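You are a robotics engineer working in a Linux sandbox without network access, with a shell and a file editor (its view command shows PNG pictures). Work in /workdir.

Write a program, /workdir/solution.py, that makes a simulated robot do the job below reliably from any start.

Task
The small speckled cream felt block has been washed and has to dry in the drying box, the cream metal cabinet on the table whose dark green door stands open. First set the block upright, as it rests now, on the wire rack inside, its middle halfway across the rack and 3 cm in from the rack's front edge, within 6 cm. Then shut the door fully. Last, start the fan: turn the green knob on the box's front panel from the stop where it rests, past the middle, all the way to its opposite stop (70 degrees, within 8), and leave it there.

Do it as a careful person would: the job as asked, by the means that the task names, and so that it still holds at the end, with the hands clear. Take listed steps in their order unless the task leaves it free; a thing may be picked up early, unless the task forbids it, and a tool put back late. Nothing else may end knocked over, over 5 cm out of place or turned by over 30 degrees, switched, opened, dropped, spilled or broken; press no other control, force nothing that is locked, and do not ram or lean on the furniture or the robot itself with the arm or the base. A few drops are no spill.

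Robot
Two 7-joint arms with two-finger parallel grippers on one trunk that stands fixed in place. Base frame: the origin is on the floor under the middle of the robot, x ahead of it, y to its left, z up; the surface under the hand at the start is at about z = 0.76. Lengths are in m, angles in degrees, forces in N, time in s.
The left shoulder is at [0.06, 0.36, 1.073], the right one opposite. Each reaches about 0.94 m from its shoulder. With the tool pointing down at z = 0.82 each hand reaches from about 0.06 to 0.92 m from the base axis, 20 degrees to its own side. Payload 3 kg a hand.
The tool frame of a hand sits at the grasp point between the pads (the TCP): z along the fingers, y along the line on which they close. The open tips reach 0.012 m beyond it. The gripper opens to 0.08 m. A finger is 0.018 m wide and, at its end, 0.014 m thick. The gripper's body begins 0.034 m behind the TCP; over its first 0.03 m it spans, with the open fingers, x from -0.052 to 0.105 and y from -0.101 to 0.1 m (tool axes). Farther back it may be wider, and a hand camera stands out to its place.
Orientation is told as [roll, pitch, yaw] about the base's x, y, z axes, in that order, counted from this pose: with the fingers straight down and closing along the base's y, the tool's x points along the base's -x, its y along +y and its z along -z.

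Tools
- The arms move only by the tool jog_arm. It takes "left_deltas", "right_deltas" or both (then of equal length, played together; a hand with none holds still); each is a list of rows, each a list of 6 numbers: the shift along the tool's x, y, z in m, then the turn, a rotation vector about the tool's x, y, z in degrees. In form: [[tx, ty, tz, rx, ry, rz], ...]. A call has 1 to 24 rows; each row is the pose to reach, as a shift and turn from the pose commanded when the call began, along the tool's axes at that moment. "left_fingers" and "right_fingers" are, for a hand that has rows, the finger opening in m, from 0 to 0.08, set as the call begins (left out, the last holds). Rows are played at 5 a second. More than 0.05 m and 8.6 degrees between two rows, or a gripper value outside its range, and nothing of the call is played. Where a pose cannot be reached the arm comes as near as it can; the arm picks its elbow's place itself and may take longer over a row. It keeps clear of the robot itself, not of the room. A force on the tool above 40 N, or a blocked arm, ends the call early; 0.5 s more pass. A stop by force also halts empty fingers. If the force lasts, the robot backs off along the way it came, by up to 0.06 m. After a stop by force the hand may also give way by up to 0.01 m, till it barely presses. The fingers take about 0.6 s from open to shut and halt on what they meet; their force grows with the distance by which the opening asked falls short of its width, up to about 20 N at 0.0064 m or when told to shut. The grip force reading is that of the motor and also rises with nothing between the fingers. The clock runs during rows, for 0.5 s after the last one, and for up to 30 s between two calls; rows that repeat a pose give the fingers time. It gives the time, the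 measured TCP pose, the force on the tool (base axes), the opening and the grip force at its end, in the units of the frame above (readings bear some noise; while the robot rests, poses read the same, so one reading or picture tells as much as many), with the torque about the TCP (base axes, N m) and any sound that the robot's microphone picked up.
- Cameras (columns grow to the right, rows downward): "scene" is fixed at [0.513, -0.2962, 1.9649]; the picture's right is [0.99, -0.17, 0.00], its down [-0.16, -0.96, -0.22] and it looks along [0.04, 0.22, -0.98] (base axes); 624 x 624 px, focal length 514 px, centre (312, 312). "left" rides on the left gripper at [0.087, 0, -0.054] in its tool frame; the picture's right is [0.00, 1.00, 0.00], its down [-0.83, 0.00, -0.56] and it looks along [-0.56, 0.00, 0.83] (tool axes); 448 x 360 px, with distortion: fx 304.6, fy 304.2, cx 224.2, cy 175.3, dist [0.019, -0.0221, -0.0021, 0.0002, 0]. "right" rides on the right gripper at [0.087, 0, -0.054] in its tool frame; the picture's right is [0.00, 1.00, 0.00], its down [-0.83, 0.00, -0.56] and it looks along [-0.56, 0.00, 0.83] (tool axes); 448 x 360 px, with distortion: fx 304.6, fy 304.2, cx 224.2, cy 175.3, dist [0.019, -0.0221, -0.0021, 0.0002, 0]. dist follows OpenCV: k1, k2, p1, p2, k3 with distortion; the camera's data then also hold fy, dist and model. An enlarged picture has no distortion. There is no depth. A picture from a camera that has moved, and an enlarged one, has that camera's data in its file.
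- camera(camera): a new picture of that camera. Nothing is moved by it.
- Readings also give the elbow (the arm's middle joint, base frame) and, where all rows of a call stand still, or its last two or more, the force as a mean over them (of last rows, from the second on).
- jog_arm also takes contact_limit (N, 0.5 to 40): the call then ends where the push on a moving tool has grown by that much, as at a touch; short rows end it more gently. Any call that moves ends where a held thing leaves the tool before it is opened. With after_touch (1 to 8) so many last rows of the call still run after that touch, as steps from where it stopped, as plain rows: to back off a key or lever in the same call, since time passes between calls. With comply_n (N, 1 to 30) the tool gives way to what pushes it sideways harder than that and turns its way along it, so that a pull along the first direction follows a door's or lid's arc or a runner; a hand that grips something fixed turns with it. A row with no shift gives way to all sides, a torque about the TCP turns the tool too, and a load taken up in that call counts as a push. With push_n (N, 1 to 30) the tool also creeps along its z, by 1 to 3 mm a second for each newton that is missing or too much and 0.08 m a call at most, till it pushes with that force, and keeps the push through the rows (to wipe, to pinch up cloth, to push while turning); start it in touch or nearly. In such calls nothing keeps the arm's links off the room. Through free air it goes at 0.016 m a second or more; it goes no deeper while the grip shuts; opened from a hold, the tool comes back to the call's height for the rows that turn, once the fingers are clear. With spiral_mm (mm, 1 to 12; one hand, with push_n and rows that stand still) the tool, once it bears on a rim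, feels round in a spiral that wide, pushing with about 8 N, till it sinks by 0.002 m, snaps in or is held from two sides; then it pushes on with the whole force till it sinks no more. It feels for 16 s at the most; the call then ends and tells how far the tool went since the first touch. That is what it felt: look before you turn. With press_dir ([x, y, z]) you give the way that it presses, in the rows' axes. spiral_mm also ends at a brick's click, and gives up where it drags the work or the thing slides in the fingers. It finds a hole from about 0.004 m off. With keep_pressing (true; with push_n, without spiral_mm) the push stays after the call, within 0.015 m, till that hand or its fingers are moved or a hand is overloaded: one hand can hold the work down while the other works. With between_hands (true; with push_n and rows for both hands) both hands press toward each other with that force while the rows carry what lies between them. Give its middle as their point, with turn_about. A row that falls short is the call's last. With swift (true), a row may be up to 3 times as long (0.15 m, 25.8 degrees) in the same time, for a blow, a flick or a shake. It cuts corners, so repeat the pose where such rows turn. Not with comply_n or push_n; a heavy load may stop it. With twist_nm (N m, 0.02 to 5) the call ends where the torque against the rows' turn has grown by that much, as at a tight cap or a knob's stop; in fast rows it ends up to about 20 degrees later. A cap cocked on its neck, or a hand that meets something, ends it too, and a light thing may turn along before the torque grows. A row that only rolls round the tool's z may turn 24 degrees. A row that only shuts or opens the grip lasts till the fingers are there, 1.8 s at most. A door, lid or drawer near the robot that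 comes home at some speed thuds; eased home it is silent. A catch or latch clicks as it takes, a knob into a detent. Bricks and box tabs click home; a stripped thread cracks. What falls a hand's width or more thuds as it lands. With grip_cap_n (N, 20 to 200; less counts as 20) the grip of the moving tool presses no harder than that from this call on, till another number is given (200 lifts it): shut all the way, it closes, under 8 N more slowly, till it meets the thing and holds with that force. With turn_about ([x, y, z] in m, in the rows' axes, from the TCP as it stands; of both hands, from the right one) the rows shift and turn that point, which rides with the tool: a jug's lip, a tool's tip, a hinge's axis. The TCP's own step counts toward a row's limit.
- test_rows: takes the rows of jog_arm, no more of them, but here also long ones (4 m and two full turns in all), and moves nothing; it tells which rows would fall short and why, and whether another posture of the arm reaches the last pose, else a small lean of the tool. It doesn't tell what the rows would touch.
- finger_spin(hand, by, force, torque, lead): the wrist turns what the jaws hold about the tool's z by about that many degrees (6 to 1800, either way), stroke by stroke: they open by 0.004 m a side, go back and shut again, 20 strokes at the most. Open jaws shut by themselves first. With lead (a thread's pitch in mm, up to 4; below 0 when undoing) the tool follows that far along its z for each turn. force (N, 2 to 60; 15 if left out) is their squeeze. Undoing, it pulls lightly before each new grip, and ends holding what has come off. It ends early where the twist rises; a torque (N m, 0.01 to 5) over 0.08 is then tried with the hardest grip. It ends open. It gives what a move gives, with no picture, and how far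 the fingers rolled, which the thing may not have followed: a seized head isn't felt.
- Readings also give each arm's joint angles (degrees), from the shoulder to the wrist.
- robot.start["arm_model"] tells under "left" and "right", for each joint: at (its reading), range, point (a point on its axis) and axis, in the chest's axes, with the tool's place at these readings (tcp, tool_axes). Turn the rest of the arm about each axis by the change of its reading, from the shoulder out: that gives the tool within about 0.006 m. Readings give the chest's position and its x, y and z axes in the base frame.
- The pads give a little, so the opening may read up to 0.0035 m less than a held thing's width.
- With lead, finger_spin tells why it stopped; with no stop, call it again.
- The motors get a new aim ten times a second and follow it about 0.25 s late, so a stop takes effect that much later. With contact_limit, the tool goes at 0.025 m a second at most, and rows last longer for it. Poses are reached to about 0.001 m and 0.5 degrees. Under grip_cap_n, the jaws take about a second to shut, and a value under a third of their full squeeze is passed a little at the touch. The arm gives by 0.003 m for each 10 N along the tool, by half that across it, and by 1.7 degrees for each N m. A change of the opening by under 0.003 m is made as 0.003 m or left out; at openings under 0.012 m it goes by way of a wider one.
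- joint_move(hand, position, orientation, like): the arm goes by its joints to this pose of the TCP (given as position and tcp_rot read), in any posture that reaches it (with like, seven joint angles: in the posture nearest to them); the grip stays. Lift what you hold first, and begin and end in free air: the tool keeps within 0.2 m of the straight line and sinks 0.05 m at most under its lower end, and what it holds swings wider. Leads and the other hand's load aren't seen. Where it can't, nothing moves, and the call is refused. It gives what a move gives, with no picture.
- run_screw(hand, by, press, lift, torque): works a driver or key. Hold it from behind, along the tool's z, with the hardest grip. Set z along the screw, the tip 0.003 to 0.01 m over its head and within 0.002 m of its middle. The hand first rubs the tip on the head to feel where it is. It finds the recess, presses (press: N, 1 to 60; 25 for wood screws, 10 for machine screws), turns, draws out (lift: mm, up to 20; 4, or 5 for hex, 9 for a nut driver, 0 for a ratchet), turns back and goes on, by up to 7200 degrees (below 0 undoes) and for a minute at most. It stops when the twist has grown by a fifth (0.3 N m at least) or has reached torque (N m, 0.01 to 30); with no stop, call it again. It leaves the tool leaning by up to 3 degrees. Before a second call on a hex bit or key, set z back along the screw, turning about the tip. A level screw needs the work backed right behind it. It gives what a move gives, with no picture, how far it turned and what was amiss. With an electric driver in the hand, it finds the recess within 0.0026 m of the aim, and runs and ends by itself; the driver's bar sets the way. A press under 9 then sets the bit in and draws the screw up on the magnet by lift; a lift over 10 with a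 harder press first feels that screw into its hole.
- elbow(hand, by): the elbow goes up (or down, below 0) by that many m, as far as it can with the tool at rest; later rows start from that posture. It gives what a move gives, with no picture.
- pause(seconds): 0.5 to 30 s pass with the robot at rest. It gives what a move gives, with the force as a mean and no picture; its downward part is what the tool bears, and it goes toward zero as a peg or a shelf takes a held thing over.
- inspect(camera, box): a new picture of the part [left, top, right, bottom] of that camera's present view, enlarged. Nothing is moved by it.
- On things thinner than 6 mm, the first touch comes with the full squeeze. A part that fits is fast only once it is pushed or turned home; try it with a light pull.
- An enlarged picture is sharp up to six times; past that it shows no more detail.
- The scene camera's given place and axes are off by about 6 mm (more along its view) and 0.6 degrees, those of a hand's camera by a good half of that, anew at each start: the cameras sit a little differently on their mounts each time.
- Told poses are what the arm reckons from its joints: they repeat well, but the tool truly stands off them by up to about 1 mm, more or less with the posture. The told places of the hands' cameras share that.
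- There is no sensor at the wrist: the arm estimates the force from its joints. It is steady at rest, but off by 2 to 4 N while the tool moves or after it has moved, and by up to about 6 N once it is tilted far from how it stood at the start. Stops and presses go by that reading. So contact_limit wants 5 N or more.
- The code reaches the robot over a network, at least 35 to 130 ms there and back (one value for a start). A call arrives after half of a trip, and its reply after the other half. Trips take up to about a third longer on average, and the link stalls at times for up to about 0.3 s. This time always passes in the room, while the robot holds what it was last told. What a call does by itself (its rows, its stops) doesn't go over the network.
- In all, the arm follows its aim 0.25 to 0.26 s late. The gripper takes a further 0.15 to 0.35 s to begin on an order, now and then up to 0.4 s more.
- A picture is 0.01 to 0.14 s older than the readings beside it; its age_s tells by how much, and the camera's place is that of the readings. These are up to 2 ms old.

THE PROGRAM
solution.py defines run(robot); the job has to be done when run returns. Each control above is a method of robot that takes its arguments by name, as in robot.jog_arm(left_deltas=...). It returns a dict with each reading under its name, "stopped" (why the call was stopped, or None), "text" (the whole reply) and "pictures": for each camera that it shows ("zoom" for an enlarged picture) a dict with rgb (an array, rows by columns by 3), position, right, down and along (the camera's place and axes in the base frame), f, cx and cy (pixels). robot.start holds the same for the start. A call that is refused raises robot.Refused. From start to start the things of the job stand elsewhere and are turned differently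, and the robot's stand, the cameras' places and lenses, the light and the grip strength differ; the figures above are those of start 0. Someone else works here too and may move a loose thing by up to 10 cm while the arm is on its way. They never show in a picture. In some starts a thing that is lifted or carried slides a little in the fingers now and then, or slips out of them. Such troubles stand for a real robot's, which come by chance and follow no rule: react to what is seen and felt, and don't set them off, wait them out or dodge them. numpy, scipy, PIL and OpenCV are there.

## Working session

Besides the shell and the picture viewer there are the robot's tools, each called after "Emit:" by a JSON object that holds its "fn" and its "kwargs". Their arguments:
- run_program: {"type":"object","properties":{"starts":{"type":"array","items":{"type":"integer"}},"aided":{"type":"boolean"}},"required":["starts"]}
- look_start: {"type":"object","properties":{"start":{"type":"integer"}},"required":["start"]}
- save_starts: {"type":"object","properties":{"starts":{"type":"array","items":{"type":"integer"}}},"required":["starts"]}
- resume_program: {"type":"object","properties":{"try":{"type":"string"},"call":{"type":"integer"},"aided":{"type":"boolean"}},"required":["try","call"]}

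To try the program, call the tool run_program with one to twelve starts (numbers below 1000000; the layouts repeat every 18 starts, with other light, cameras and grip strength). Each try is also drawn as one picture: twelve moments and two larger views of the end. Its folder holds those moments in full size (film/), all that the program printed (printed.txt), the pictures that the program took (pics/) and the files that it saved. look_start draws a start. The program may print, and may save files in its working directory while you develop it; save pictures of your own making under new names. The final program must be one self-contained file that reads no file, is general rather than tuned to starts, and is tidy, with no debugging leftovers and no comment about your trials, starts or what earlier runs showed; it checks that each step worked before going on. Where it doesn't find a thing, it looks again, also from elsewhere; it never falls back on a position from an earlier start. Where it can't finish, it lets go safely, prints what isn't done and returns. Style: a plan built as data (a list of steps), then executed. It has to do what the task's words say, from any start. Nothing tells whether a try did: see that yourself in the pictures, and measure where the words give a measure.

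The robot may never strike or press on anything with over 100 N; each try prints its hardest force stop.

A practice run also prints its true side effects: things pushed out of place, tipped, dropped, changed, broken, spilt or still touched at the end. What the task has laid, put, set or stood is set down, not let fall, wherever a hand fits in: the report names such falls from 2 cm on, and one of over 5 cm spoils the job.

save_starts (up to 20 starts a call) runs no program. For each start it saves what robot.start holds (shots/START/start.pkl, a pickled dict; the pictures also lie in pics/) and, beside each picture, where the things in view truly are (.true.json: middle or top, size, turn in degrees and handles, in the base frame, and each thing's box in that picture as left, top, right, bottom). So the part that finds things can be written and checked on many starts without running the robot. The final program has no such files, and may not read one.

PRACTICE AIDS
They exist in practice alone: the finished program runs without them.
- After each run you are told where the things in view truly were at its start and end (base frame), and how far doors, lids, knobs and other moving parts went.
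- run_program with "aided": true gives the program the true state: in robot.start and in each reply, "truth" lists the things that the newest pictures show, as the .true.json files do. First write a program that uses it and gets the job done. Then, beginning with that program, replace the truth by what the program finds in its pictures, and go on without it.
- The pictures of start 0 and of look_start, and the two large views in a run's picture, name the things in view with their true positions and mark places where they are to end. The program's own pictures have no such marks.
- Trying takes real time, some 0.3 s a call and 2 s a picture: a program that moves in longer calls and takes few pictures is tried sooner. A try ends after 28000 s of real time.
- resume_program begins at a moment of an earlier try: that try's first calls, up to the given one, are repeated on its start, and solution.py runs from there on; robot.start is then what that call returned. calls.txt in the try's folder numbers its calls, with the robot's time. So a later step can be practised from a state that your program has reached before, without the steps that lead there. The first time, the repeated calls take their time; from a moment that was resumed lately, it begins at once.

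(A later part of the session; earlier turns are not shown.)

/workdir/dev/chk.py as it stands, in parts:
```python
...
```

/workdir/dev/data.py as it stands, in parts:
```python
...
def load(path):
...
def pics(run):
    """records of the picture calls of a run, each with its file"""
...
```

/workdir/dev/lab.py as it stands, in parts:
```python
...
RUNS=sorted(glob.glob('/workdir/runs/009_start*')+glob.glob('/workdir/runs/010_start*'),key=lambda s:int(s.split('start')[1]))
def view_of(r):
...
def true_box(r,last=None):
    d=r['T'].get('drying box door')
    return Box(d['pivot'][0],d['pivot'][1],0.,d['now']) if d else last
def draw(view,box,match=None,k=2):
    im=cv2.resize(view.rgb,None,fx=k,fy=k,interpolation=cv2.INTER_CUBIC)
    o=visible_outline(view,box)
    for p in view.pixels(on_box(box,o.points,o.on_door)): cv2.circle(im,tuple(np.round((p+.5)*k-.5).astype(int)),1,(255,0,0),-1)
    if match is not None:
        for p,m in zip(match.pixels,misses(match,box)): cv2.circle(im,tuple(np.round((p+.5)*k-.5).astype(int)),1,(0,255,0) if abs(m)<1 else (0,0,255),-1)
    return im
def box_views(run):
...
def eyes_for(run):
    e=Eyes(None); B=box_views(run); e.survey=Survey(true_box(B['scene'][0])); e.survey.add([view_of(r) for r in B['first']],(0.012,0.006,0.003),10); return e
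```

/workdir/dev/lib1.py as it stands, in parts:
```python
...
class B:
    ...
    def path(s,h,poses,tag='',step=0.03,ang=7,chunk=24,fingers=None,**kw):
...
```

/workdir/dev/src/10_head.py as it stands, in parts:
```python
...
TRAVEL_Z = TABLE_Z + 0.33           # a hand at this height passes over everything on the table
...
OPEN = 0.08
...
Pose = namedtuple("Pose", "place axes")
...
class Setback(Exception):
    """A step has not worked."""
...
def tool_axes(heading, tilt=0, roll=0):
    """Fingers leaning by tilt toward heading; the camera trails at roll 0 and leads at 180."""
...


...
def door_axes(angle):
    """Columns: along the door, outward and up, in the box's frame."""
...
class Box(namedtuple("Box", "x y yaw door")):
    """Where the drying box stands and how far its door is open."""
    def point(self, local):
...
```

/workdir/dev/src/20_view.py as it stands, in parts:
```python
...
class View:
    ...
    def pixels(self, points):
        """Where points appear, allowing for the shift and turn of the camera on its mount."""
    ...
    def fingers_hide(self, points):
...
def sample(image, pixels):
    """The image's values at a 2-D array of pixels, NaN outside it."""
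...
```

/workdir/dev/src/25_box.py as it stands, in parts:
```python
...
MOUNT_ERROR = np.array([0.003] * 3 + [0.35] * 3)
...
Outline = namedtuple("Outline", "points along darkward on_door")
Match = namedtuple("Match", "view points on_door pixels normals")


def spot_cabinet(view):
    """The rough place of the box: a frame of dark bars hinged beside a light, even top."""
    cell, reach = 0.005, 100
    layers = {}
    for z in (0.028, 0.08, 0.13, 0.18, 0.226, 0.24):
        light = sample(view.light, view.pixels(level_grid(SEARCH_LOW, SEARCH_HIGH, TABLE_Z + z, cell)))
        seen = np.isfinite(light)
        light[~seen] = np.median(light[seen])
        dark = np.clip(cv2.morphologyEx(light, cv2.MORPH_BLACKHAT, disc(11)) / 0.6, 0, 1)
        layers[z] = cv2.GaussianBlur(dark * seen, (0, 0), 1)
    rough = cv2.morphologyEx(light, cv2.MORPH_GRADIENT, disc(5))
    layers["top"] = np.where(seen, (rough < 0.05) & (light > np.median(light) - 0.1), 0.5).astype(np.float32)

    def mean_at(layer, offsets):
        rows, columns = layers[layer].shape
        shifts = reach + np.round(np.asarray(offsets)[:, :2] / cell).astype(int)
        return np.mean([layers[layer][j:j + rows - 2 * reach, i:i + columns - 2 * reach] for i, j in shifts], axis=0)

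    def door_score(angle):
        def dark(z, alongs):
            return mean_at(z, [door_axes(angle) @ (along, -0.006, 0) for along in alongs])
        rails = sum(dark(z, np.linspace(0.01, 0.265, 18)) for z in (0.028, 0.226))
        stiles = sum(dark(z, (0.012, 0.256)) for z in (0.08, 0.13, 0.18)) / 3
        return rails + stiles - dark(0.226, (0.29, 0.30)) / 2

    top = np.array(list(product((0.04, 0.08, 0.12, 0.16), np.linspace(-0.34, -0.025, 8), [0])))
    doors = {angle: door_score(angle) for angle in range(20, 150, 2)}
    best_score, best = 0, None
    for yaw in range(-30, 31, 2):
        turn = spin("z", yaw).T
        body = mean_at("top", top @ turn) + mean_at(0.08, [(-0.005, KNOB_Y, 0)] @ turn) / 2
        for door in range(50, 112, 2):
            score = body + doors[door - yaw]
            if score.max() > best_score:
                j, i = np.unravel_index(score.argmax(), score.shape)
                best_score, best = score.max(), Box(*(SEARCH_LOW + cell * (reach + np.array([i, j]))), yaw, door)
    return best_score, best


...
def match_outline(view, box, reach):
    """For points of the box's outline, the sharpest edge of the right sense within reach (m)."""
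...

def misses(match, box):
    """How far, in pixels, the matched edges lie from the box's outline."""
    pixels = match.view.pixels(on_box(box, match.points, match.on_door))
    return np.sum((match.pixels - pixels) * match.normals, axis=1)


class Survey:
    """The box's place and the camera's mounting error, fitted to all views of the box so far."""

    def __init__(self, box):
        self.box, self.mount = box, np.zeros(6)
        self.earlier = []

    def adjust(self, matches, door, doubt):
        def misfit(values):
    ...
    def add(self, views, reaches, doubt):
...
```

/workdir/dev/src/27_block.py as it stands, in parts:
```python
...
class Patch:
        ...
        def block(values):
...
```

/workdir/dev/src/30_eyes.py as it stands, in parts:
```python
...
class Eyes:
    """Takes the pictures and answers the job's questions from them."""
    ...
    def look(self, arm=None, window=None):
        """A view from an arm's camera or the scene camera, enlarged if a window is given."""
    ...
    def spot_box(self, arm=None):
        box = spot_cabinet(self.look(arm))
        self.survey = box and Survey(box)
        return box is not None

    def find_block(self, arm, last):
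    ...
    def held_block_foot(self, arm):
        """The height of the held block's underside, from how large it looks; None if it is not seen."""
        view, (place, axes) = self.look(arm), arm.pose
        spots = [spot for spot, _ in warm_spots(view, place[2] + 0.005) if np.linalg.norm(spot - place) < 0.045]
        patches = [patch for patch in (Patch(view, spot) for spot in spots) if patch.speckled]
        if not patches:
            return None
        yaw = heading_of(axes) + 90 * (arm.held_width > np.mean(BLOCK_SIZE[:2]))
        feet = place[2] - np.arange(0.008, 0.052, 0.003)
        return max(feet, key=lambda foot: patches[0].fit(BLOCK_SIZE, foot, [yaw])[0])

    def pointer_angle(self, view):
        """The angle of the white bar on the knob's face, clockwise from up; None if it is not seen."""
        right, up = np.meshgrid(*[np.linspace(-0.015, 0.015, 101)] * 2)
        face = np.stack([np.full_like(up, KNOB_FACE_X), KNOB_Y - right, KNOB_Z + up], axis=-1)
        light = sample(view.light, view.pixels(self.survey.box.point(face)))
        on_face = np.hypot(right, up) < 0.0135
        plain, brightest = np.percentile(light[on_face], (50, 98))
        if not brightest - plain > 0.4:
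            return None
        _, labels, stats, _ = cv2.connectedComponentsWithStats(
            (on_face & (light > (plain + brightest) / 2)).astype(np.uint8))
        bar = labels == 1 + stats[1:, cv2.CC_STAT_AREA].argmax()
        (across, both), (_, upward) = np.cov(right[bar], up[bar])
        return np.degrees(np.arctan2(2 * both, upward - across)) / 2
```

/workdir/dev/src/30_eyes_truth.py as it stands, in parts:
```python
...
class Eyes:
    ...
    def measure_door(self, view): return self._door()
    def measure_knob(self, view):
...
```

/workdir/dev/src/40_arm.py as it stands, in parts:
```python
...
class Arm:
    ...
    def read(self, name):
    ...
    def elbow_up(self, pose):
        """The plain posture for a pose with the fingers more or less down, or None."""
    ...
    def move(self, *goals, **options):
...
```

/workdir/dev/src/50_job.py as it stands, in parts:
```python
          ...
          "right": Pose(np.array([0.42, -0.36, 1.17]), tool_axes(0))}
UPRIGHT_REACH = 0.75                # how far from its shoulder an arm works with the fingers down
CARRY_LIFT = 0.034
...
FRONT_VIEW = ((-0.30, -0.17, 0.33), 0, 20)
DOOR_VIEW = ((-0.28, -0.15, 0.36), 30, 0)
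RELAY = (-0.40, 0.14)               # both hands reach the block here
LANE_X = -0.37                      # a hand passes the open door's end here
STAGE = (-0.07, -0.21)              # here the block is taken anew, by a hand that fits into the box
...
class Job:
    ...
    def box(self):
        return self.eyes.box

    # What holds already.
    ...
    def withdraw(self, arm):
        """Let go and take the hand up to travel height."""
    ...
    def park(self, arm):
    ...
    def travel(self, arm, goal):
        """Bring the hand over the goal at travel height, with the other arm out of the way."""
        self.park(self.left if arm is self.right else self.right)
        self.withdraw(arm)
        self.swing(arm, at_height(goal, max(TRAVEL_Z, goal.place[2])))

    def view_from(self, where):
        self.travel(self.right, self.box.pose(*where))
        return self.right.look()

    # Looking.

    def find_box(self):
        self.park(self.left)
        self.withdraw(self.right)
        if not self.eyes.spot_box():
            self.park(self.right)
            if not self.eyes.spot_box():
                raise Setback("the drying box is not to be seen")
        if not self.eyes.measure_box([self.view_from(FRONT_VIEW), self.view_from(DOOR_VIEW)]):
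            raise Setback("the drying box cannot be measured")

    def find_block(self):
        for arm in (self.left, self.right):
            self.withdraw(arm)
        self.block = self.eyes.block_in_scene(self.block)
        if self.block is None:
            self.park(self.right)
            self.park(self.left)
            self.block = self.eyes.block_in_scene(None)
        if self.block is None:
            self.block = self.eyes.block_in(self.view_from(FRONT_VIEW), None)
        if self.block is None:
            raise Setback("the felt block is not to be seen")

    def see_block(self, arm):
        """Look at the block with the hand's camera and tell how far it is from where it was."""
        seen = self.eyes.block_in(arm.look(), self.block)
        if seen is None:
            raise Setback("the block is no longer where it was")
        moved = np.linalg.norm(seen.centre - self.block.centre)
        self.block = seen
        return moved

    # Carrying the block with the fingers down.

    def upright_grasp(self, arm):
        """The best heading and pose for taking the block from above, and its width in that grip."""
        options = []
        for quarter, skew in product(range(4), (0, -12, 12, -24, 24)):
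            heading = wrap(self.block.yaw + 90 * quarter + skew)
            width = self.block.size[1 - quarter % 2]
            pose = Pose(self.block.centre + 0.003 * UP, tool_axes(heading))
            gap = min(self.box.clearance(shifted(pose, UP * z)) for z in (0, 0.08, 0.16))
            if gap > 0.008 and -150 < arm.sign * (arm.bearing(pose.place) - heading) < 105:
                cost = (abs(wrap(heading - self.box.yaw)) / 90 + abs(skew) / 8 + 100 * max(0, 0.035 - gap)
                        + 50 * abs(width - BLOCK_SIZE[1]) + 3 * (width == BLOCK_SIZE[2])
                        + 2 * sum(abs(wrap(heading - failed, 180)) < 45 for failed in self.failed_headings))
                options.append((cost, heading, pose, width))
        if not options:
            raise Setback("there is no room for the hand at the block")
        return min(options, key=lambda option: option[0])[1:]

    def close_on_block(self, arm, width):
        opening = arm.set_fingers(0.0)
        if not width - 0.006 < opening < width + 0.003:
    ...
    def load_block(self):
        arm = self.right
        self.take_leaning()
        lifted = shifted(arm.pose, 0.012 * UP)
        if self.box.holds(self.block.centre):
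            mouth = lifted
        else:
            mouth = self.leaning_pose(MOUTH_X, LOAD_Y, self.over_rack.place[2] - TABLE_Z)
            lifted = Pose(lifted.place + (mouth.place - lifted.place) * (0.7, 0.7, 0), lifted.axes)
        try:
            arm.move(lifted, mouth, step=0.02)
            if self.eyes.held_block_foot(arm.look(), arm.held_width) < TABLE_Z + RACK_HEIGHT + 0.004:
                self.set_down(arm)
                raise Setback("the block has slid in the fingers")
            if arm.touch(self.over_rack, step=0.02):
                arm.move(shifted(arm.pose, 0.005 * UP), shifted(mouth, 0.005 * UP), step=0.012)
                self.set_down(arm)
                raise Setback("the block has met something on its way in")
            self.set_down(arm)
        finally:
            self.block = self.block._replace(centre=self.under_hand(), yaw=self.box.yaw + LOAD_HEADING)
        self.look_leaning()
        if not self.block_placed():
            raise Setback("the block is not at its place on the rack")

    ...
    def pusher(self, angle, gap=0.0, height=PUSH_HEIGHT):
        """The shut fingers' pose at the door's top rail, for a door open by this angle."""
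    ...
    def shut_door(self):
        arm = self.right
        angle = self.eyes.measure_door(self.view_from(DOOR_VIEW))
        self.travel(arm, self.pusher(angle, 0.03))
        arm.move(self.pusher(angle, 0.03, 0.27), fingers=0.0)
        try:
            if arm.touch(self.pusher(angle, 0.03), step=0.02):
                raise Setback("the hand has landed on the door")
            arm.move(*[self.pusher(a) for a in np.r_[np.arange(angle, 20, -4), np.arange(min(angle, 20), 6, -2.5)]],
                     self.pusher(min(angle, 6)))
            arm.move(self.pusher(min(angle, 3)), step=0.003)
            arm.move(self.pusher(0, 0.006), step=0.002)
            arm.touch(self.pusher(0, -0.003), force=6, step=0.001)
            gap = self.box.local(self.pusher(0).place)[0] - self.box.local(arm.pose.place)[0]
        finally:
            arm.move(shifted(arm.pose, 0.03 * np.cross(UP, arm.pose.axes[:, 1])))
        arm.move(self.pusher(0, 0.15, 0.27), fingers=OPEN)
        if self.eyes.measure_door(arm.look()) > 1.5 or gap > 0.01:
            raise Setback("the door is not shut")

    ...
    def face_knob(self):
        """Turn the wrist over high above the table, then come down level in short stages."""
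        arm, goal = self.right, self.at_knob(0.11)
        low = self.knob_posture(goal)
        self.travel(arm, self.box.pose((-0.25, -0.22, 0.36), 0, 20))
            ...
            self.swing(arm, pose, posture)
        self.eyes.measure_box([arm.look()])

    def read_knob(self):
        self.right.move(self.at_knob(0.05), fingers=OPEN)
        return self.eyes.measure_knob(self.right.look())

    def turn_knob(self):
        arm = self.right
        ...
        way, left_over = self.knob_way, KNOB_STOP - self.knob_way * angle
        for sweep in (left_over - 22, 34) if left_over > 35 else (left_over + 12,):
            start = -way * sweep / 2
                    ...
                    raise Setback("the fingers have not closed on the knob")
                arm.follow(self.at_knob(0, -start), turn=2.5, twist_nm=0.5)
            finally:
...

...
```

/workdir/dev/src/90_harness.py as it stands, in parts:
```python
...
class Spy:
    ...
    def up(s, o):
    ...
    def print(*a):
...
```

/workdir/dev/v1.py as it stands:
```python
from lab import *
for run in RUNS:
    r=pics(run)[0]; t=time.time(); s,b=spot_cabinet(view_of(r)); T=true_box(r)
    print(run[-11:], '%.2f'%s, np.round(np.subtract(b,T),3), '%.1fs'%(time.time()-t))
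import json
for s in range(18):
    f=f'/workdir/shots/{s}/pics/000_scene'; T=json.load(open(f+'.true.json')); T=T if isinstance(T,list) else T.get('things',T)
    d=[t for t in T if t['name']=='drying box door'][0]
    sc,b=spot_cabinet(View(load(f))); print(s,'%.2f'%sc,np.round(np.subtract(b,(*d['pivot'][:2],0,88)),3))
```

```bash
cd /workdir; for r in runs/010_start{1,2,7,9,16}; do grep -E "shut_door:(6[23][0-9])" $r/log.txt | tail -7 | head -5 | cut -c1-250; echo; done; cat > dev/v6.py <<'E'
from lab import *
for run in RUNS[:8]:
    P=pics(run); T=true_box(P[0]); out=[]
    for r in P[1:8]:
        s,b=spot_cabinet(view_of(r)); e=np.subtract(b,T); out.append('%s %.2f %s'%(r['tag'].split('<')[-1][:9],s,'ok' if np.hypot(*e[:2])<0.03 else 'BAD'))
    v=view_of(P[0]); 
    pts=T.point(np.array(list(product((-0.3,0.0),(-0.05,0.07),(0,0.25))))); m=cv2.convexHull(v.pixels(pts).astype(np.int32)); cv2.fillConvexPoly(v.light,m,float(np.median(v.light)))
    print(run[-3:],' | '.join(out),'|| no door %.2f'%spot_cabinet(v)[0])
E
cd dev; python3 v6.py
```

```text
 58 shut_door:627                      jog t=94 r [ 0.858 -0.299  0.985] [  5  37  -2  91 -19  16  27] F[-2.5, 0.4, 1.7] op 0.0000 
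 59 shut_door:629                      jog t=95 r [ 0.87  -0.301  0.984] [  3  39   0  89 -18  14  23] F[-1.5, 1.8, 1.2] op 0.0000 ['heard: click']
 60 shut_door:630                      jog t=96 r [ 0.876 -0.302  0.985] [  0  40   4  88 -18  13  18] F[-1.0, 0.5, 0.7] op 0.0000 
 61 shut_door:631                      jog t=99 r [ 0.882 -0.302  0.985] [  0  41   4  86 -18  13  18] F[-1.0, 1.0, 0.8] op 0.0000 ['stopped in row 9 (right hand): the force on the tool changed by as muc']
 62 shut_door:634                      jog t=100 r [ 0.852 -0.303  0.984] [  1  36   2  95 -18   9  20] F[-0.7, -0.1, 1.9] op 0.0000 

 57 shut_door:627                      jog t=86 r [ 0.809 -0.348  0.986] [ -2  29   2 105 -23  10  26] F[-1.4, 2.3, -0.1] op 0.0000 
 58 shut_door:629                      jog t=87 r [ 0.82  -0.351  0.984] [ -5  31   4 103 -23   8  23] F[-1.7, 2.6, 0.6] op 0.0000 ['heard: click']
 59 shut_door:630                      jog t=88 r [ 0.825 -0.352  0.986] [-10  32   9 103 -22   6  17] F[-0.8, 3.7, 1.0] op 0.0000 
 60 shut_door:631                      jog t=91 r [ 0.832 -0.352  0.986] [ -9  33   9 101 -22   7  17] F[-0.3, 2.2, 1.2] op 0.0000 ['stopped in row 10 (right hand): the force on the tool changed by as mu']
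 61 shut_door:634                      jog t=92 r [ 0.802 -0.353  0.985] [ -9  28   8 109 -22   3  18] F[0.1, 1.4, 1.0] op 0.0000 

 89 shut_door:627                      jog t=123 r [ 0.857 -0.45   0.986] [-17  38  11  92 -17  14  12] F[-1.8, 0.8, -1.1] op 0.0000 
 90 shut_door:629                      jog t=125 r [ 0.87  -0.45   0.986] [-19  40  14  88 -17  14   6] F[-0.4, -0.4, 0.2] op 0.0000 ['heard: click']
 91 shut_door:630                      jog t=126 r [ 0.876 -0.452  0.984] [-22  42  17  87 -16  13   2] F[0.2, 0.3, -0.3] op 0.0000 
 92 shut_door:631                      jog t=129 r [ 0.882 -0.452  0.985] [-22  43  18  85 -16  14   1] F[-1.2, 1.8, -2.0] op 0.0000 ['stopped in row 9 (right hand): the force on the tool changed by as muc']
 93 shut_door:634                      jog t=130 r [ 0.852 -0.452  0.984] [-23  38  18  94 -16  10   2] F[-0.5, 0.5, -0.9] op 0.0000 

 71 shut_door:627                      jog t=100 r [ 0.709 -0.549  0.985] [-37  20  23 123  10   2 -22] F[-0.8, 0.8, -0.7] op 0.0000 
 72 shut_door:629                      jog t=102 r [ 0.72  -0.551  0.985] [-40  22  26 121  10   2 -26] F[0.4, 0.2, -0.6] op 0.0000 ['heard: click']
 73 shut_door:630                      jog t=103 r [ 0.726 -0.552  0.986] [-48  24  34 120  11   1 -32] F[-0.6, 1.3, 0.8] op 0.0000 
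 74 shut_door:631                      jog t=105 r [ 0.732 -0.552  0.984] [-46  25  32 118  11   2 -31] F[-1.2, 0.9, 1.0] op 0.0000 ['stopped in row 9 (right hand): the force on the tool changed by as muc']
 75 shut_door:634                      jog t=106 r [ 0.703 -0.552  0.985] [-54  22  39 124  13   0 -34] F[0.0, 1.2, 0.2] op 0.0000 

 89 shut_door:627                      jog t=121 r [ 0.808 -0.349  0.984] [ -3  29   2 106 -24   9  28] F[-0.7, -0.6, 2.2] op 0.0000 
 90 shut_door:629                      jog t=123 r [ 0.819 -0.351  0.986] [ -6  31   5 103 -23   8  23] F[0.6, -0.7, 0.3] op 0.0000 ['heard: click']
 91 shut_door:630                      jog t=124 r [ 0.826 -0.352  0.985] [-10  32   9 102 -23   7  18] F[1.0, -1.7, 0.5] op 0.0000 
 92 shut_door:631                      jog t=126 r [ 0.832 -0.351  0.986] [-10  33   9 101 -22   7  18] F[-0.8, -2.5, 2.5] op 0.0000 ['stopped in row 9 (right hand): the force on the tool changed by as muc']
 93 shut_door:634                      jog t=127 r [ 0.802 -0.352  0.985] [ -9  28   8 109 -23   3  19] F[3.1, -0.2, 1.1] op 0.0000 
numpy/_core/fromnumeric.py:3860: RuntimeWarning: Mean of empty slice.
  return _methods._mean(a, axis=axis, dtype=dtype,
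numpy/_core/_methods.py:144: RuntimeWarning: invalid value encountered in divide
  ret = ret.dtype.type(ret / rcount)
Traceback (most recent call last):
  File "/workdir/dev/v6.py", line 5, in <module>
    s,b=spot_cabinet(view_of(r)); e=np.subtract(b,T); out.append('%s %.2f %s'%(r['tag'].split('<')[-1][:9],s,'ok' if np.hypot(*e[:2])<0.03 else 'BAD'))
                                    ~~~~~~~~~~~^^^^^
TypeError: unsupported operand type(s) for -: 'NoneType' and 'float'
```

```bash
cd /workdir; python3 - <<'E'
p='/workdir/dev/src/25_box.py'; s=open(p).read()
s=s.replace("light[~seen] = np.median(light[seen])","light[~seen] = usual").replace("np.median(light) - 0.1","usual - 0.1").replace("    layers = {}\n","    usual, layers = np.median(view.light), {}\n")
open(p,'w').write(s)
E
cd dev; python3 v6.py; python3 v1.py | awk '{printf "%s ", $2} END {print ""}'
```

```text
rt0 find_box: 4.06 ok | find_box: 3.77 ok | find_bloc 3.65 ok | find_bloc 1.67 BAD | take_from 1.66 BAD | take_from 0.99 BAD | find_bloc 3.90 ok || no door 2.56
rt1 find_box: 3.82 ok | find_box: 3.64 ok | find_bloc 3.16 BAD | find_bloc 1.32 BAD | take_from 1.66 BAD | take_from 1.11 BAD | carry:470 1.31 BAD || no door 2.38
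rt2 find_box: 3.82 ok | find_box: 3.71 ok | find_bloc 3.08 BAD | find_bloc 1.11 BAD | take_from 1.32 BAD | take_from 1.05 BAD | carry:470 1.33 BAD || no door 3.09
rt3 find_box: 3.87 ok | find_box: 3.67 ok | find_bloc 3.38 ok | find_bloc 1.17 BAD | take_from 1.47 BAD | take_from 0.76 BAD | find_bloc 3.88 ok || no door 2.39
rt6 find_box: 4.05 ok | find_box: 3.73 ok | find_bloc 2.99 ok | find_bloc 1.21 BAD | take_from 1.66 BAD | take_from 1.01 BAD | carry:470 1.32 BAD || no door 2.04
rt7 find_box: 3.85 ok | find_box: 3.72 ok | find_bloc 3.54 ok | find_bloc 1.34 BAD | take_from 1.33 BAD | take_from 1.03 BAD | find_bloc 3.54 ok || no door 1.87
rt8 find_box: 3.86 ok | find_box: 3.71 ok | find_bloc 3.28 ok | find_bloc 1.09 BAD | take_from 1.22 BAD | take_from 1.03 BAD | carry:470 1.19 BAD || no door 1.99
rt9 find_box: 3.94 ok | find_box: 3.72 ok | find_bloc 3.44 ok | find_bloc 1.05 BAD | take_from 1.63 BAD | take_from 1.05 BAD | find_bloc 3.23 ok || no door 1.97
3.89 3.83 3.93 3.92 3.41 3.52 3.26 3.51 3.88 3.78 3.76 3.69 3.46 4.06 3.87 3.83 3.93 3.94 3.68 4.07 3.43 3.55 3.36 3.53 3.87 3.80 3.76 3.79 3.34 3.61 3.48 4.06 
```

```bash
cd /workdir; python3 - <<'E'
p='/workdir/dev/src/25_box.py'; s=open(p).read()
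s=s[:s.index('class Survey:')]+'''def adjust(survey, matches, doubt):
    """The survey fitted to its earlier matches and these; doubt is the door angle's uncertainty."""
    def misfit(values):
        box, mount = Box(*values[:4]), values[4:]
        pixels = np.concatenate([misses(match, box, mount) for match in matches]
                                + [misses(match, box._replace(door=door), mount) for match, door in survey.matches])
        return np.r_[np.sign(pixels) * np.sqrt(np.log1p(pixels ** 2)) / 3,
                     mount / MOUNT_ERROR, (box.door - survey.box.door) / doubt]

    values = least_squares(misfit, np.r_[survey.box, survey.mount],
                           x_scale=np.r_[0.003, 0.003, 0.5, 0.5, MOUNT_ERROR]).x
    return survey._replace(box=Box(*values[:4]), mount=values[4:])


def refine(survey, views, reach, doubt):
    """The survey with these views taken in, or None if they do not show the box's outline."""
    for reach in np.geomspace(reach, 0.003, 4):
        for view in views:
            view.mount = survey.mount
        matches = [match_outline(view, survey.box, reach) for view in views]
        survey = adjust(survey, matches, doubt)
    for match in matches:
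        close = np.abs(misses(match, survey.box, survey.mount)) < 1.5
        if close.sum() < 20 or close.mean() < 0.5:
            return None
    return survey._replace(matches=survey.matches + [(match, survey.box.door) for match in matches])


def rough_door_angle(view, box):
    """The angle at which the door's bars would lie on the darkest part of the view."""
    bars = np.array([np.linspace(*ends, 20) for ends in (((0.01, -0.006, 0.028), (0.26, -0.006, 0.028)),
                                                         ((0.01, -0.006, 0.226), (0.26, -0.006, 0.226)),
                                                         ((0.255, -0.006, 0.03), (0.255, -0.006, 0.22)))])

    def lightness(angle):
        points = box.point(bars @ door_axes(angle).T)
        light = sample(view.light, view.pixels(points))
        light[view.fingers_hide(points)] = np.nan
        return np.nan_to_num(light, nan=np.percentile(view.light, 20)).mean()

    return min(range(112), key=lightness)


'''
s=s.replace('''def misses(match, box):
    """How far, in pixels, the matched edges lie from the box's outline."""
''','''def misses(match, box, mount):
    """How far, in pixels, the matched edges lie from the box's outline."""
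    match.view.mount = mount
''')
s=s.replace('''Match = namedtuple("Match", "view points on_door pixels normals")
''','''# Outline points with the pixels where their edges were found and the edges' normals there.
Match = namedtuple("Match", "view points on_door pixels normals")
# The box and the right camera's mounting error, fitted to matches, each with its door angle.
Survey = namedtuple("Survey", "box mount matches")
''')
s=s.replace("best_score, best = 0, None","best_score, best = 2.8, None").replace("    return best_score, best\n","    return best\n")
s=s.replace('"""The rough place of the box: a frame of dark bars hinged beside a light, even top."""','"""The box\'s rough place, or None: a frame of dark bars hinged beside a light, even top."""')
open(p,'w').write(s)

p='/workdir/dev/src/30_eyes.py'; s=open(p).read()
s=s.replace('''        self.survey = box and Survey(box)
        return box is not None
''','''        self.survey = box and Survey(box, np.zeros(6), [])
        return box is not None

    def measure_box(self, views, reach, door=None, doubt=0.3):
        """Fit the box to new views, in which it lies within reach of where it is thought to be."""
        survey = self.survey if door is None else self.survey._replace(box=self.survey.box._replace(door=door))
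        survey = refine(survey, views, reach, doubt)
        self.survey = survey or self.survey
        return survey is not None

    def door_angle(self, view):
        if not self.measure_box([view], 0.008, rough_door_angle(view, self.survey.box), doubt=10):
            raise Setback("the door cannot be made out")
        return self.survey.box.door
''')
s=s.replace('''    def pointer_angle(self, view):
        """The angle of the white bar on the knob's face, clockwise from up; None if it is not seen."""
''','''    def knob_angle(self, view):
        """The angle of the white bar on the knob's face, clockwise from up."""
        if not self.measure_box([view], 0.005):
            raise Setback("the knob cannot be made out")
''').replace('''        if not brightest - plain > 0.4:
            return None
''','''        if not brightest - plain > 0.4:
            raise Setback("the knob's pointer is not to be seen")
''')
s=s.replace('''"""The height of the held block's underside, from how large it looks; None if it is not seen."""''','''"""The height of the held block's underside, from how large it looks; 0 if it is not seen."""''').replace('''        if not patches:
            return None
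''','''        if not patches:
            return 0
''')
open(p,'w').write(s)

p='/workdir/dev/src/50_job.py'; s=open(p).read()
a=s.index("    def view_from(self, where):"); b=s.index("    # Carrying the block with the fingers down.")
s=s[:a]+'''    # Looking.

    def view_from(self, where):
        self.travel(self.right, self.box.pose(*where))
        return self.eyes.look(self.right)

    def lookouts(self, *views):
        """Ready one camera after another; yields its arm, or None for the scene camera."""
        arms = {"left": self.left, "right": self.right}
        for arm in arms.values():
            self.withdraw(arm)
            if self.block and np.linalg.norm((arm.pose.place - self.block.centre)[:2]) < 0.15:
                yield arm
        self.park(self.left)
        yield None
        self.park(self.right)
        yield None
        for side, pose in [("right", self.box.pose(*where)) for where in views] + SWEEP:
            self.travel(arms[side], pose)
            yield arms[side]

    def find_box(self):
        for arm in self.lookouts():
            if self.eyes.spot_box(arm) and self.right.elbow_up(self.box.pose(*FRONT_VIEW)) is not None:
                views = [self.view_from(FRONT_VIEW), self.view_from(DOOR_VIEW)]
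                if self.eyes.measure_box(views, 0.03, doubt=10):
                    return
            self.eyes.survey = None
        raise Setback("the drying box is not to be seen")

    def find_block(self):
        for arm in self.lookouts(FRONT_VIEW, DOOR_VIEW):
            seen = self.eyes.find_block(arm, self.block)
            if seen:
                self.block = seen
                return
        raise Setback("the felt block is not to be seen")

    def see_block(self, arm):
        """Look at the block with the hand's camera and tell how far it is from where it was."""
        seen = self.eyes.find_block(arm, self.block)
        if seen is None:
            raise Setback("the block is no longer where it was")
        moved = np.linalg.norm(seen.centre - self.block.centre)
        self.block = seen
        return moved

'''+s[b:]
s=s.replace("        return self.eyes.box\n","        return self.eyes.survey and self.eyes.survey.box\n")
s=s.replace("self.eyes.held_block_foot(arm.look(), arm.held_width)","self.eyes.held_block_foot(arm)")
s=s.replace("angle = self.eyes.measure_door(self.view_from(DOOR_VIEW))","angle = max(0, self.eyes.door_angle(self.view_from(DOOR_VIEW)))")
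s=s.replace("self.pusher(0, -0.003), force=6","self.pusher(0, -0.008), force=6")
s=s.replace('''        arm.move(self.pusher(0, 0.15, 0.27), fingers=OPEN)
        if self.eyes.measure_door(arm.look()) > 1.5 or gap > 0.01:''','''        arm.move(self.pusher(0, 0.05, 0.28), fingers=OPEN)
        if self.eyes.door_angle(self.view_from(TOP_VIEW)) > 1.5 or gap > 0.01:''')
s=s.replace("        self.eyes.measure_box([arm.look()])\n",'''        if not self.eyes.measure_box([self.eyes.look(arm)], 0.008, door=0):
            raise Setback("the front panel cannot be made out")
''')
s=s.replace("return self.eyes.measure_knob(self.right.look())","return self.eyes.knob_angle(self.eyes.look(self.right))")
s=s.replace("for sweep in (left_over - 22, 34) if left_over > 35 else (left_over + 12,):","for sweep, pace in ((left_over - 18, 2.5), (28, 1.25)) if left_over > 30 else ((left_over + 10, 1.25),):")
s=s.replace("turn=2.5, twist_nm=0.5","turn=pace, twist_nm=0.4")
s=s.replace('''DOOR_VIEW = ((-0.28, -0.15, 0.36), 30, 0)
''','''DOOR_VIEW = ((-0.28, -0.15, 0.36), 30, 0)
TOP_VIEW = ((-0.11, -0.20, 0.36), 0, 0)
''')
s=s.replace('''UPRIGHT_REACH =''','''SWEEP = [(side, Pose(np.array([0.5, y, TRAVEL_Z + 0.05]), tool_axes(0, tilt)))
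         for side, y in (("right", -0.4), ("right", -0.05), ("left", 0.3)) for tilt in (5, -25)]
UPRIGHT_REACH =''')
open(p,'w').write(s)

p='/workdir/dev/lab.py'; s=open(p).read()
s=s.replace("e.survey=Survey(true_box(B['scene'][0])); e.survey.add([view_of(r) for r in B['first']],(0.012,0.006,0.003),10); return e","e.survey=Survey(true_box(B['scene'][0]),np.zeros(6),[]); assert e.measure_box([view_of(r) for r in B['first']],0.012,doubt=10); return e").replace("misses(match,box)","misses(match,box,view.mount)")
open(p,'w').write(s)
E
cat > dev/v7.py <<'E'
from lab import *
np.set_printoptions(suppress=True,linewidth=200)
def share(e):
    m,d=e.survey.matches[-1]; c=np.abs(misses(m,e.survey.box,e.survey.mount))<1.5; return '%d/%.2f'%(c.sum(),c.mean())
for run in RUNS:
    B=box_views(run); e=Eyes(None); T=true_box(B['scene'][0]); out=[]
    e.survey=Survey(spot_cabinet(view_of(B['scene'][0])),np.zeros(6),[])
    err=lambda:'%4.1f %4.1f %4.1f '%tuple(np.subtract(e.survey.box,T)[:3]*(1000,1000,1))+share(e)
    ok=e.measure_box([view_of(r) for r in B['first']],0.03,doubt=10); out.append('%s %s'%(ok,err()))
    v=view_of(B['door'][0]); v.mount=e.survey.mount; out.append('door %d %.1f %s'%(rough_door_angle(v,e.survey.box),e.door_angle(v),err()))
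    v=view_of(B['shut'][0]); v.mount=e.survey.mount; out.append('shut %d'%rough_door_angle(v,e.survey.box))
    out.append('face %s %s'%(e.measure_box([view_of(B['face'][0])],0.008,door=0),err()))
    for r in B['knob']:
        try: out.append('knob %.1f %s'%(e.knob_angle(view_of(r)),err()))
        except Setback as x: out.append(str(x))
    # a wrong start must be refused
    bad=0
    for dx,dy in ((0.08,0),(0,0.1),(-0.07,-0.07),(0,-0.12)):
        e.survey=Survey(T._replace(x=T.x+dx,y=T.y+dy),np.zeros(6),[])
        if e.measure_box([view_of(r) for r in B['first']],0.03,doubt=10) and np.hypot(*np.subtract(e.survey.box,T)[:2])>0.008: bad+=1
    print(run[-3:],' | '.join(out),'bad',bad)
E
cd dev; time python3 v7.py
```

```text
rt0 True  1.7  1.3  0.2 235/0.93 | door 88 88.2  1.5  0.9  0.2 237/0.92 | shut 83 | face True  1.7 -0.8  0.1 78/0.80 | knob -33.9  2.1 -1.0 -0.0 66/0.84 | knob 34.3  2.2 -1.0 -0.1 54/0.68 bad 3
rt1 True  3.7 -3.7 -0.1 230/0.96 | door 88 88.2  3.3 -2.8 -0.1 225/0.94 | shut 38 | face True  0.5 -0.2  0.2 68/0.72 | knob -33.7  0.9 -0.1  0.1 62/0.81 | knob 33.2  0.9 -0.0  0.1 46/0.61 bad 3
rt2 True  0.9  0.8  0.4 239/0.93 | door 88 88.2  0.3  1.1  0.4 238/0.94 | shut 38 | face True  1.1 -0.0  0.3 53/0.57 | knob -34.5  1.5  0.0  0.2 51/0.65 | knob 32.8  1.9 -0.1  0.1 52/0.68 bad 3
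rt3 True  1.4 -0.7 -0.1 234/0.93 | door 88 88.1  1.0 -0.1 -0.1 236/0.91 | shut 100 | face True  1.0  0.1 -0.1 59/0.68 | knob -34.0  1.4  0.2 -0.1 61/0.81 | knob 34.8  1.5  0.2 -0.1 67/0.88 bad 3
rt6 True  1.7  0.6 -0.0 241/0.95 | door 88 88.2  1.2  1.1  0.1 241/0.94 | shut 97 | face True  1.7 -0.5 -0.0 69/0.70 | knob -34.1  2.0 -0.5 -0.1 66/0.88 | knob 33.5  2.1 -0.5 -0.1 64/0.84 bad 3
rt7 True  1.3 -0.0 -0.1 234/0.95 | door 88 88.1  0.8  0.3 -0.0 230/0.93 | shut 94 | face True  3.2 -0.8 -0.2 59/0.66 | knob -34.4  3.4 -0.7 -0.2 60/0.79 | knob 34.3  3.6 -0.7 -0.3 63/0.83 bad 3
rt8 True  2.8 -2.6 -0.1 229/0.94 | door 88 88.2  2.7 -2.2 -0.1 229/0.95 | shut 110 | face True  1.6 -1.1  0.0 60/0.64 | knob -33.6  2.2 -1.3 -0.1 57/0.77 | knob 32.0  2.4 -1.4 -0.1 60/0.80 bad 3
rt9 True -1.0 -2.1  0.2 226/0.92 | door 88 88.1 -0.9 -0.8  0.3 230/0.92 | shut 102 | face True  1.5 -1.0  0.2 63/0.66 | knob -34.3  1.8 -1.1  0.1 48/0.62 | knob 33.6  2.1 -1.2  0.0 51/0.66 bad 3
t10 True  1.7 -1.2 -0.3 242/0.93 | door 88 88.0  1.3 -0.8 -0.2 236/0.92 | shut 98 | face True  1.8 -0.5 -0.2 69/0.71 | knob -33.6  2.1 -0.5 -0.3 66/0.84 | knob 33.7  2.1 -0.5 -0.3 67/0.85 bad 3
t11 True  2.4  1.3  0.2 227/0.94 | door 88 88.2  1.8  1.9  0.3 232/0.94 | shut 95 | face True  2.0 -1.6  0.1 67/0.71 | knob -33.6  2.4 -1.7 -0.0 60/0.77 | knob 34.0  2.5 -1.8 -0.1 62/0.79 bad 4
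t12 True  0.1  0.3  0.2 229/0.94 | door 88 88.1 -0.1  0.6  0.2 233/0.94 | shut 102 | face True  1.0 -0.7  0.1 65/0.68 | knob -33.9  1.7 -0.8  0.0 51/0.65 | knob 32.8  2.0 -0.9 -0.1 49/0.65 bad 3
t13 True  1.8  1.1  0.1 234/0.90 | door 91 93.3  1.5  1.6  0.1 240/0.95 | shut 79 | face True  1.6  0.2  0.0 68/0.70 | knob -34.1  2.0  0.1 -0.0 63/0.80 | knob 33.7  2.2 -0.0 -0.1 59/0.77 bad 4
t16 True  1.7 -0.9  0.2 228/0.92 | door 88 88.2  1.2  0.0  0.3 234/0.95 | shut 104 | face True  0.1 -0.4  0.3 68/0.72 | knob -33.9  0.9 -0.5  0.2 52/0.68 | knob 33.9  1.1 -0.5  0.2 54/0.71 bad 3
t17 True -0.2  1.4  0.0 230/0.96 | door 87 87.9  0.0  1.1  0.0 230/0.93 | shut 86 | face True  1.8 -0.6 -0.1 56/0.59 | knob -34.0  2.2 -0.6 -0.2 49/0.64 | knob 32.7  2.6 -0.6 -0.3 55/0.71 bad 3
real	0m52.975s
user	1m4.163s
sys	0m0.736s
```

```bash
cd /workdir; sed -i 's/nan=np.percentile(view.light, 20))/nan=np.median(view.light))/' dev/src/25_box.py; cat > dev/v8.py <<'E'
from lab import *
for run in RUNS:
    P=pics(run); print(run[-3:],[(r['n'],r['T']['drying box door']['now']) for i,r in enumerate(P) if 'drying box door' in r['T'] and (i==0 or r['T']['drying box door']['now']!=P[i-1]['T'].get('drying box door',{}).get('now'))],end=' ')
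    B=box_views(run); e=eyes_for(run); T=true_box(P[0]); v=view_of(B['shut'][0]); v.mount=e.survey.mount; print('shut',rough_door_angle(v,e.survey.box),end=' bad: ')
    for dx,dy in ((0.08,0),(0,0.1),(-0.07,-0.07),(0,-0.12)):
        e.survey=Survey(T._replace(x=T.x+dx,y=T.y+dy),np.zeros(6),[])
        if e.measure_box([view_of(r) for r in B['first']],0.03,doubt=10): print([int((np.abs(misses(m,e.survey.box,e.survey.mount))<1.5).sum()) for m,d in e.survey.matches],'%.3f'%np.hypot(*np.subtract(e.survey.box,T)[:2]),end=' ')
    e=eyes_for(run); print('good',[int((np.abs(misses(m,e.survey.box,e.survey.mount))<1.5).sum()) for m,d in e.survey.matches])
E
cd dev; python3 v8.py
```

```text
rt0 [(3, 88.0), (90, -0.0)] shut 0 bad: [95, 89] 0.093 [84, 67] 0.101 [95, 43] 0.118 good [273, 235]
rt1 [(2, 88.0), (64, -0.0)] shut 7 bad: [132, 95] 0.081 [79, 73] 0.095 [85, 45] 0.121 good [274, 227]
rt2 [(2, 88.0), (63, -0.0)] shut 0 bad: [92, 80] 0.099 [83, 72] 0.099 [83, 40] 0.119 good [274, 236]
rt3 [(2, 88.0), (115, -0.0)] shut 6 bad: [130, 94] 0.074 [81, 66] 0.099 [81, 34] 0.124 good [274, 234]
rt6 [(2, 88.0), (60, -0.0)] shut 6 bad: [96, 81] 0.080 [85, 64] 0.102 [80, 40] 0.123 good [272, 241]
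rt7 [(3, 88.0), (95, -0.0)] shut 6 bad: [98, 88] 0.096 [83, 61] 0.097 [77, 36] 0.117 good [265, 230]
rt8 [(3, 88.0), (83, -0.0)] shut 0 bad: [131, 90] 0.080 [77, 61] 0.112 [89, 51] 0.122 good [273, 229]
rt9 [(2, 88.0), (77, -0.0)] shut 7 bad: [135, 91] 0.078 [72, 62] 0.096 [98, 55] 0.113 good [276, 226]
t10 [(4, 88.0), (64, -0.0)] shut 6 bad: [83, 86] 0.096 [79, 67] 0.099 [78, 39] 0.126 good [271, 245]
t11 [(3, 88.0), (75, -0.0)] shut 20 bad: [137, 86] 0.063 [81, 62] 0.094 [41, 22] 0.125 [78, 49] 0.123 good [269, 228]
t12 [(4, 88.0), (64, -0.0)] shut 6 bad: [126, 99] 0.081 [83, 64] 0.098 [89, 40] 0.129 good [267, 231]
t13 [(2, 88.0), (31, 93.0), (63, -0.0)] shut 6 bad: [133, 101] 0.079 [80, 68] 0.101 [38, 23] 0.130 [89, 49] 0.120 good [267, 239]
t16 [(4, 88.0), (95, -0.0)] shut 6 bad: [137, 91] 0.077 [79, 67] 0.096 [85, 41] 0.116 good [266, 228]
t17 [(4, 88.0), (78, -0.0)] shut 0 bad: [103, 80] 0.078 [81, 65] 0.100 [83, 46] 0.119 good [273, 221]
```

```bash
cd /workdir; sed -n 8,40p runs/009_start13/log.txt | cut -c1-200; python3 dev/chk.py 0.02 runs/009_start13; python3 - <<'E'
import sys; sys.path.insert(0,'dev')
from data import *
for r in pics('runs/009_start13')[:9]: print(r['n'],r['T'].get('drying box door',{}).get('now'),r['T'].get('drying box door',{}).get('pivot'))
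E
```

```text
      block [0.483, -0.038, 0.774] -173.0 0 [0.05, 0.04, 0.028] local [-0.313  0.344  0.014]
  8 find_block:396                     inspect {'camera': 'scene', 'box': [118, 349, 326, 557]}
  9 swing:349<travel:375               joi t=9 r [ 0.483 -0.038  1.09 ] [ 32  -4   5 120   0  64  30] F[0.9, 0.4, 0.8] op 0.0799 
 10 take_from_above:447<carry:461      jog t=11 r [ 0.484 -0.039  0.957] [ 32   6   6 129  -1  45  31] F[1.2, 0.5, 1.7] op 0.0799 
 11 see_block:408<take_from_above:448  camera {'camera': 'right'}
      block [0.483, -0.038, 0.774] -173.0 0 [0.05, 0.04, 0.028] local [-0.313  0.344  0.014]
 12 take_from_above:447<carry:461      jog t=12 r [ 0.482 -0.038  0.827] [ 35  22   2 131  -1  27  31] F[1.5, 0.7, 1.7] op 0.0799 
 13 see_block:408<take_from_above:448  camera {'camera': 'right'}
      block [0.483, -0.038, 0.774] -173.0 0 [0.05, 0.04, 0.028] local [-0.313  0.344  0.014]
 14 take_from_above:453<carry:461      jog t=13 r [ 0.483 -0.038  0.817] [ 36  23   2 130  -2  27  32] F[1.6, 0.8, 1.5] op 0.0799 
 15 take_from_above:454<carry:461      jog t=16 r [ 0.483 -0.038  0.778] [ 36  29   2 130  -2  22  32] F[1.0, -0.3, 2.6] op 0.0799 
 16 close_on_block:435<take_from_above:457 jog t=18 r [ 0.483 -0.038  0.778] [ 36  29   2 130  -2  22  32] F[1.0, -0.4, 2.7] op 0.0395 
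 17 carry:462<stage_block:483          jog t=19 r [ 0.483 -0.038  0.801] [ 35  25   2 130  -2  24  31] F[0.9, 0.9, 1.7] op 0.0393 
 18 carry:467<stage_block:483          jog t=20 r [ 0.455 -0.11   0.802] [ 31  18   1 143   0  18  28] F[1.8, 0.5, 0.3] op 0.0393 
 19 carry:467<stage_block:483          jog t=22 r [ 0.426 -0.182  0.801] [ 27  13  -1 154   0  14  26] F[0.7, 0.4, 1.3] op 0.0393 
 20 carry:467<stage_block:483          jog t=23 r [ 0.425 -0.276  0.801] [ 16  10  -3 160   2  11  12] F[1.3, 0.9, 0.8] op 0.0393 
 21 carry:467<stage_block:483          jog t=25 r [ 0.426 -0.372  0.801] [  4   9  -5 161   4  10  -4] F[1.5, 0.6, 0.9] op 0.0393 
 22 carry:467<stage_block:483          jog t=26 r [ 0.427 -0.467  0.801] [ -8  11  -7 158   6  12 -20] F[0.9, 0.6, 1.0] op 0.0393 
 23 carry:467<stage_block:483          jog t=28 r [ 0.426 -0.562  0.801] [-19  14  -8 152   8  14 -35] F[2.8, 0.5, 1.2] op 0.0393 
 24 carry:467<stage_block:483          jog t=29 r [ 0.526 -0.562  0.802] [-16  23  -6 135   6  22 -33] F[-0.3, 1.6, 1.0] op 0.0393 
 25 carry:467<stage_block:483          jog t=30 r [ 0.626 -0.562  0.801] [-14  33  -6 115   6  32 -34] F[1.0, 0.8, 2.1] op 0.0393 
 26 carry:467<stage_block:483          jog t=32 r [ 0.726 -0.562  0.802] [-13  46  -4  90   5  43 -34] F[1.0, 1.0, 2.3] op 0.0393 
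 27 set_down:354<carry:468             jog t=34 r [ 0.726 -0.562  0.778] [-13  49  -4  90   5  41 -34] F[0.4, 0.8, 1.3] op 0.0393 ['stopped in row 4 (right hand): the force on the tool changed by as m
 28 pause op 0.0799 0.0393
 29 set_down:355<carry:468             jog t=36 r [ 0.726 -0.562  0.778] [-14  49  -4  90   5  41 -35] F[0.6, 1.1, 1.2] op 0.0794 
 30 carry:469<stage_block:483          jog t=38 r [ 0.725 -0.562  0.868] [-13  40  -4  92   4  49 -34] F[0.4, -0.4, 1.9] op 0.0794 
 31 see_block:408<carry:470            camera {'camera': 'right'}
      block [0.725, -0.562, 0.774] -164.0 0 [0.05, 0.04, 0.028] local [-0.071 -0.18   0.014]
 32 withdraw:364<travel:374            jog t=40 r [ 0.725 -0.563  1.09 ] [-13  26  -5  79   2  75 -34] F[1.2, 1.6, 0.8] op 0.0794 
 33 swing:349<travel:375               joi t=44 r [ 0.621 -0.592  1.09 ] [ -24    9    1  104    0   67 -182] F[1.5, 0.4, 1.9] op 0.0794 
 34 swing:349<lean_in:513              joi t=47 r [ 0.668 -0.574  0.84 ] [ -76   54   47  117  -66    2 -179] F[0.4, -0.2, -0.9] op 0.0794 
 35 look_leaning:543<aim_at_block:577  jog t=48 r [ 0.668 -0.573  0.84 ] [ -76   54   47  117  -66    2 -179] F[0.3, -0.2, -1.1] op 0.0794 
 36 look_leaning:545<aim_at_block:577  jog t=49 r [ 0.684 -0.574  0.82 ] [ -74   59   47  113  -66    3 -182] F[0.1, -0.2, -1.1] op 0.0794 
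009_start13 24 carry:467<stage_block:483 jog [-16  23  -6 135   6  22 -33] {'door': (0.008, 'l5', 1.0)}
009_start13 25 carry:467<stage_block:483 jog [-14  33  -6 115   6  32 -34] {'door': (-0.0, 'l5', 1.0)}
009_start13 26 carry:467<stage_block:483 jog [-13  46  -4  90   5  43 -34] {'door': (0.007, 'l5', 1.0)}
009_start13 27 set_down:354<carry:468 jog [-13  49  -4  90   5  41 -34] {'door': (0.005, 'l5', 1.0)}
009_start13 29 set_down:355<carry:468 jog [-14  49  -4  90   5  41 -35] {'door': (0.005, 'l5', 1.0)}
009_start13 39 take_leaning:555<load_block:583 jog [ -65   65   42  103  -67    2 -180] {'table': (0.018, 'black', 1.0)}
009_start13 40 close_on_block:435<take_leaning:557 jog [ -65   65   42  103  -67    2 -180] {'table': (0.018, 'black', 1.0)}
009_start13 43 load_block:595 jog [ -51   73   50   80  -56   18 -186] {'top': (0.016, 'l7', 1.0), 'panel': (0.016, 'hand', 1.0)}
009_start13 44 set_down:354<load_block:599 jog [ -50   74   49   79  -57   16 -186] {'panel': (0.017, 'hand', 1.0)}
009_start13 46 set_down:355<load_block:599 jog [ -50   74   49   79  -57   16 -186] {'panel': (0.017, 'hand', 1.0)}
009_start13 47 look_leaning:543<load_block:602 jog [ -50   74   49   79  -57   16 -186] {'panel': (0.017, 'hand', 1.0)}
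009_start13 48 look_leaning:545<load_block:602 jog [ -56   68   48   88  -58   14 -183] {'panel': (0.017, 'hand', 1.0)}
2 88.0 [0.796, -0.382, 0.776]
4 88.0 [0.796, -0.382, 0.776]
6 88.0 [0.796, -0.382, 0.776]
7 88.0 [0.796, -0.382, 0.776]
8 88.0 [0.796, -0.382, 0.776]
11 88.0 [0.796, -0.382, 0.776]
13 88.0 [0.796, -0.382, 0.776]
31 93.0 [0.796, -0.382, 0.776]
37 93.0 [0.796, -0.382, 0.776]
```

```bash
cd /workdir; python3 dev/chk.py 0.025 runs/010_start* | grep door | grep -v shut_door | cut -c1-170 | head -30; cat dev/chk.py; python3 - <<'E'
import json
for s in range(18):
    T=json.load(open(f'/workdir/shots/{s}/pics/000_scene.true.json')); T=T if isinstance(T,list) else T.get('things',T)
    D={t['name']:t for t in T}; print(s,D['drying box door']['pivot'][:2],D.get('felt block',{}).get('centre'),end=' | ')
E
```

```text
010_start10 46 set_down:354<load_block:599 jog [   6   86    8   29   -4   26 -189] {'panel': (0.02, 'hand', 1.0), 'door': (0.023, 'l5', 1.0)}
010_start10 47 look_leaning:543<aim_at_block:577 jog [   6   86    8   30   -4   26 -188] {'top': (0.024, 'l7', 1.0), 'panel': (0.02, 'hand', 1.0), 'door': (0.023, 'l5', 
010_start9 23 carry:467<stage_block:483 jog [  0  17 -20 145  18  20 -42] {'door': (0.024, 'l5', 1.0)}
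import sys,pickle
sys.path.insert(0,'/workdir/dev')
from coll import *
from data import pics
for run in sys.argv[2:]:
    L=pickle.load(open(run+'/log.pkl','rb'));O=None;door=88;q0={}
    for r in L:
        for t in r.get('truth') or []:
            if t['name']=='drying box door' and O is None: O=t['pivot']
    for r in L:
        if 'q' not in r: continue
        h=r['hand'];q=np.array(r['q']);W={}
        if 'shut_door' in r['tag'] and r['call']=='jog_arm' and 'lean_out' not in r['tag']: door=0; q0[h]=q; continue
        for t in (np.linspace(0,1,15) if r['call']=='joint_move' and h in q0 else [1]):
            qq=q0.get(h,q)*(1-t)+q*t
            for k,v in clear(qq,O,door,h,detail=float(sys.argv[1])).items():
                if k not in W or v[0]<W[k][0]: W[k]=(v[0],v[1],round(float(t),1))
        q0[h]=q
        if 'knob' in r['tag']: W.pop('handle',None)
        if W: print(run[5:],r['n'],r['tag'],r['call'][:3],q.round().astype(int),W)
0 [0.896, -0.082] [0.393, 0.249, 0.774] | 1 [0.896, -0.082] [0.423, 0.072, 0.774] | 2 [0.846, -0.132] [0.368, 0.151, 0.774] | 3 [0.746, -0.132] [0.266, 0.102, 0.774] | 4 [0.896, -0.082] [0.567, 0.348, 0.774] | 5 [0.846, -0.032] [0.417, 0.081, 0.774] | 6 [0.846, -0.182] [0.406, -0.011, 0.774] | 7 [0.896, -0.232] [0.482, 0.215, 0.774] | 8 [0.846, -0.032] [0.423, 0.344, 0.774] | 9 [0.746, -0.332] [0.425, -0.064, 0.774] | 10 [0.896, -0.082] [0.458, 0.261, 0.774] | 11 [0.796, -0.082] [0.459, 0.252, 0.774] | 12 [0.896, -0.282] [0.38, 0.015, 0.774] | 13 [0.796, -0.382] [0.483, -0.038, 0.774] | 14 [0.896, -0.082] [0.394, 0.225, 0.774] | 15 [0.846, -0.032] [0.364, 0.315, 0.774] | 16 [0.846, -0.132] [0.434, 0.111, 0.774] | 17 [0.846, -0.232] [0.426, 0.068, 0.774] | 
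```

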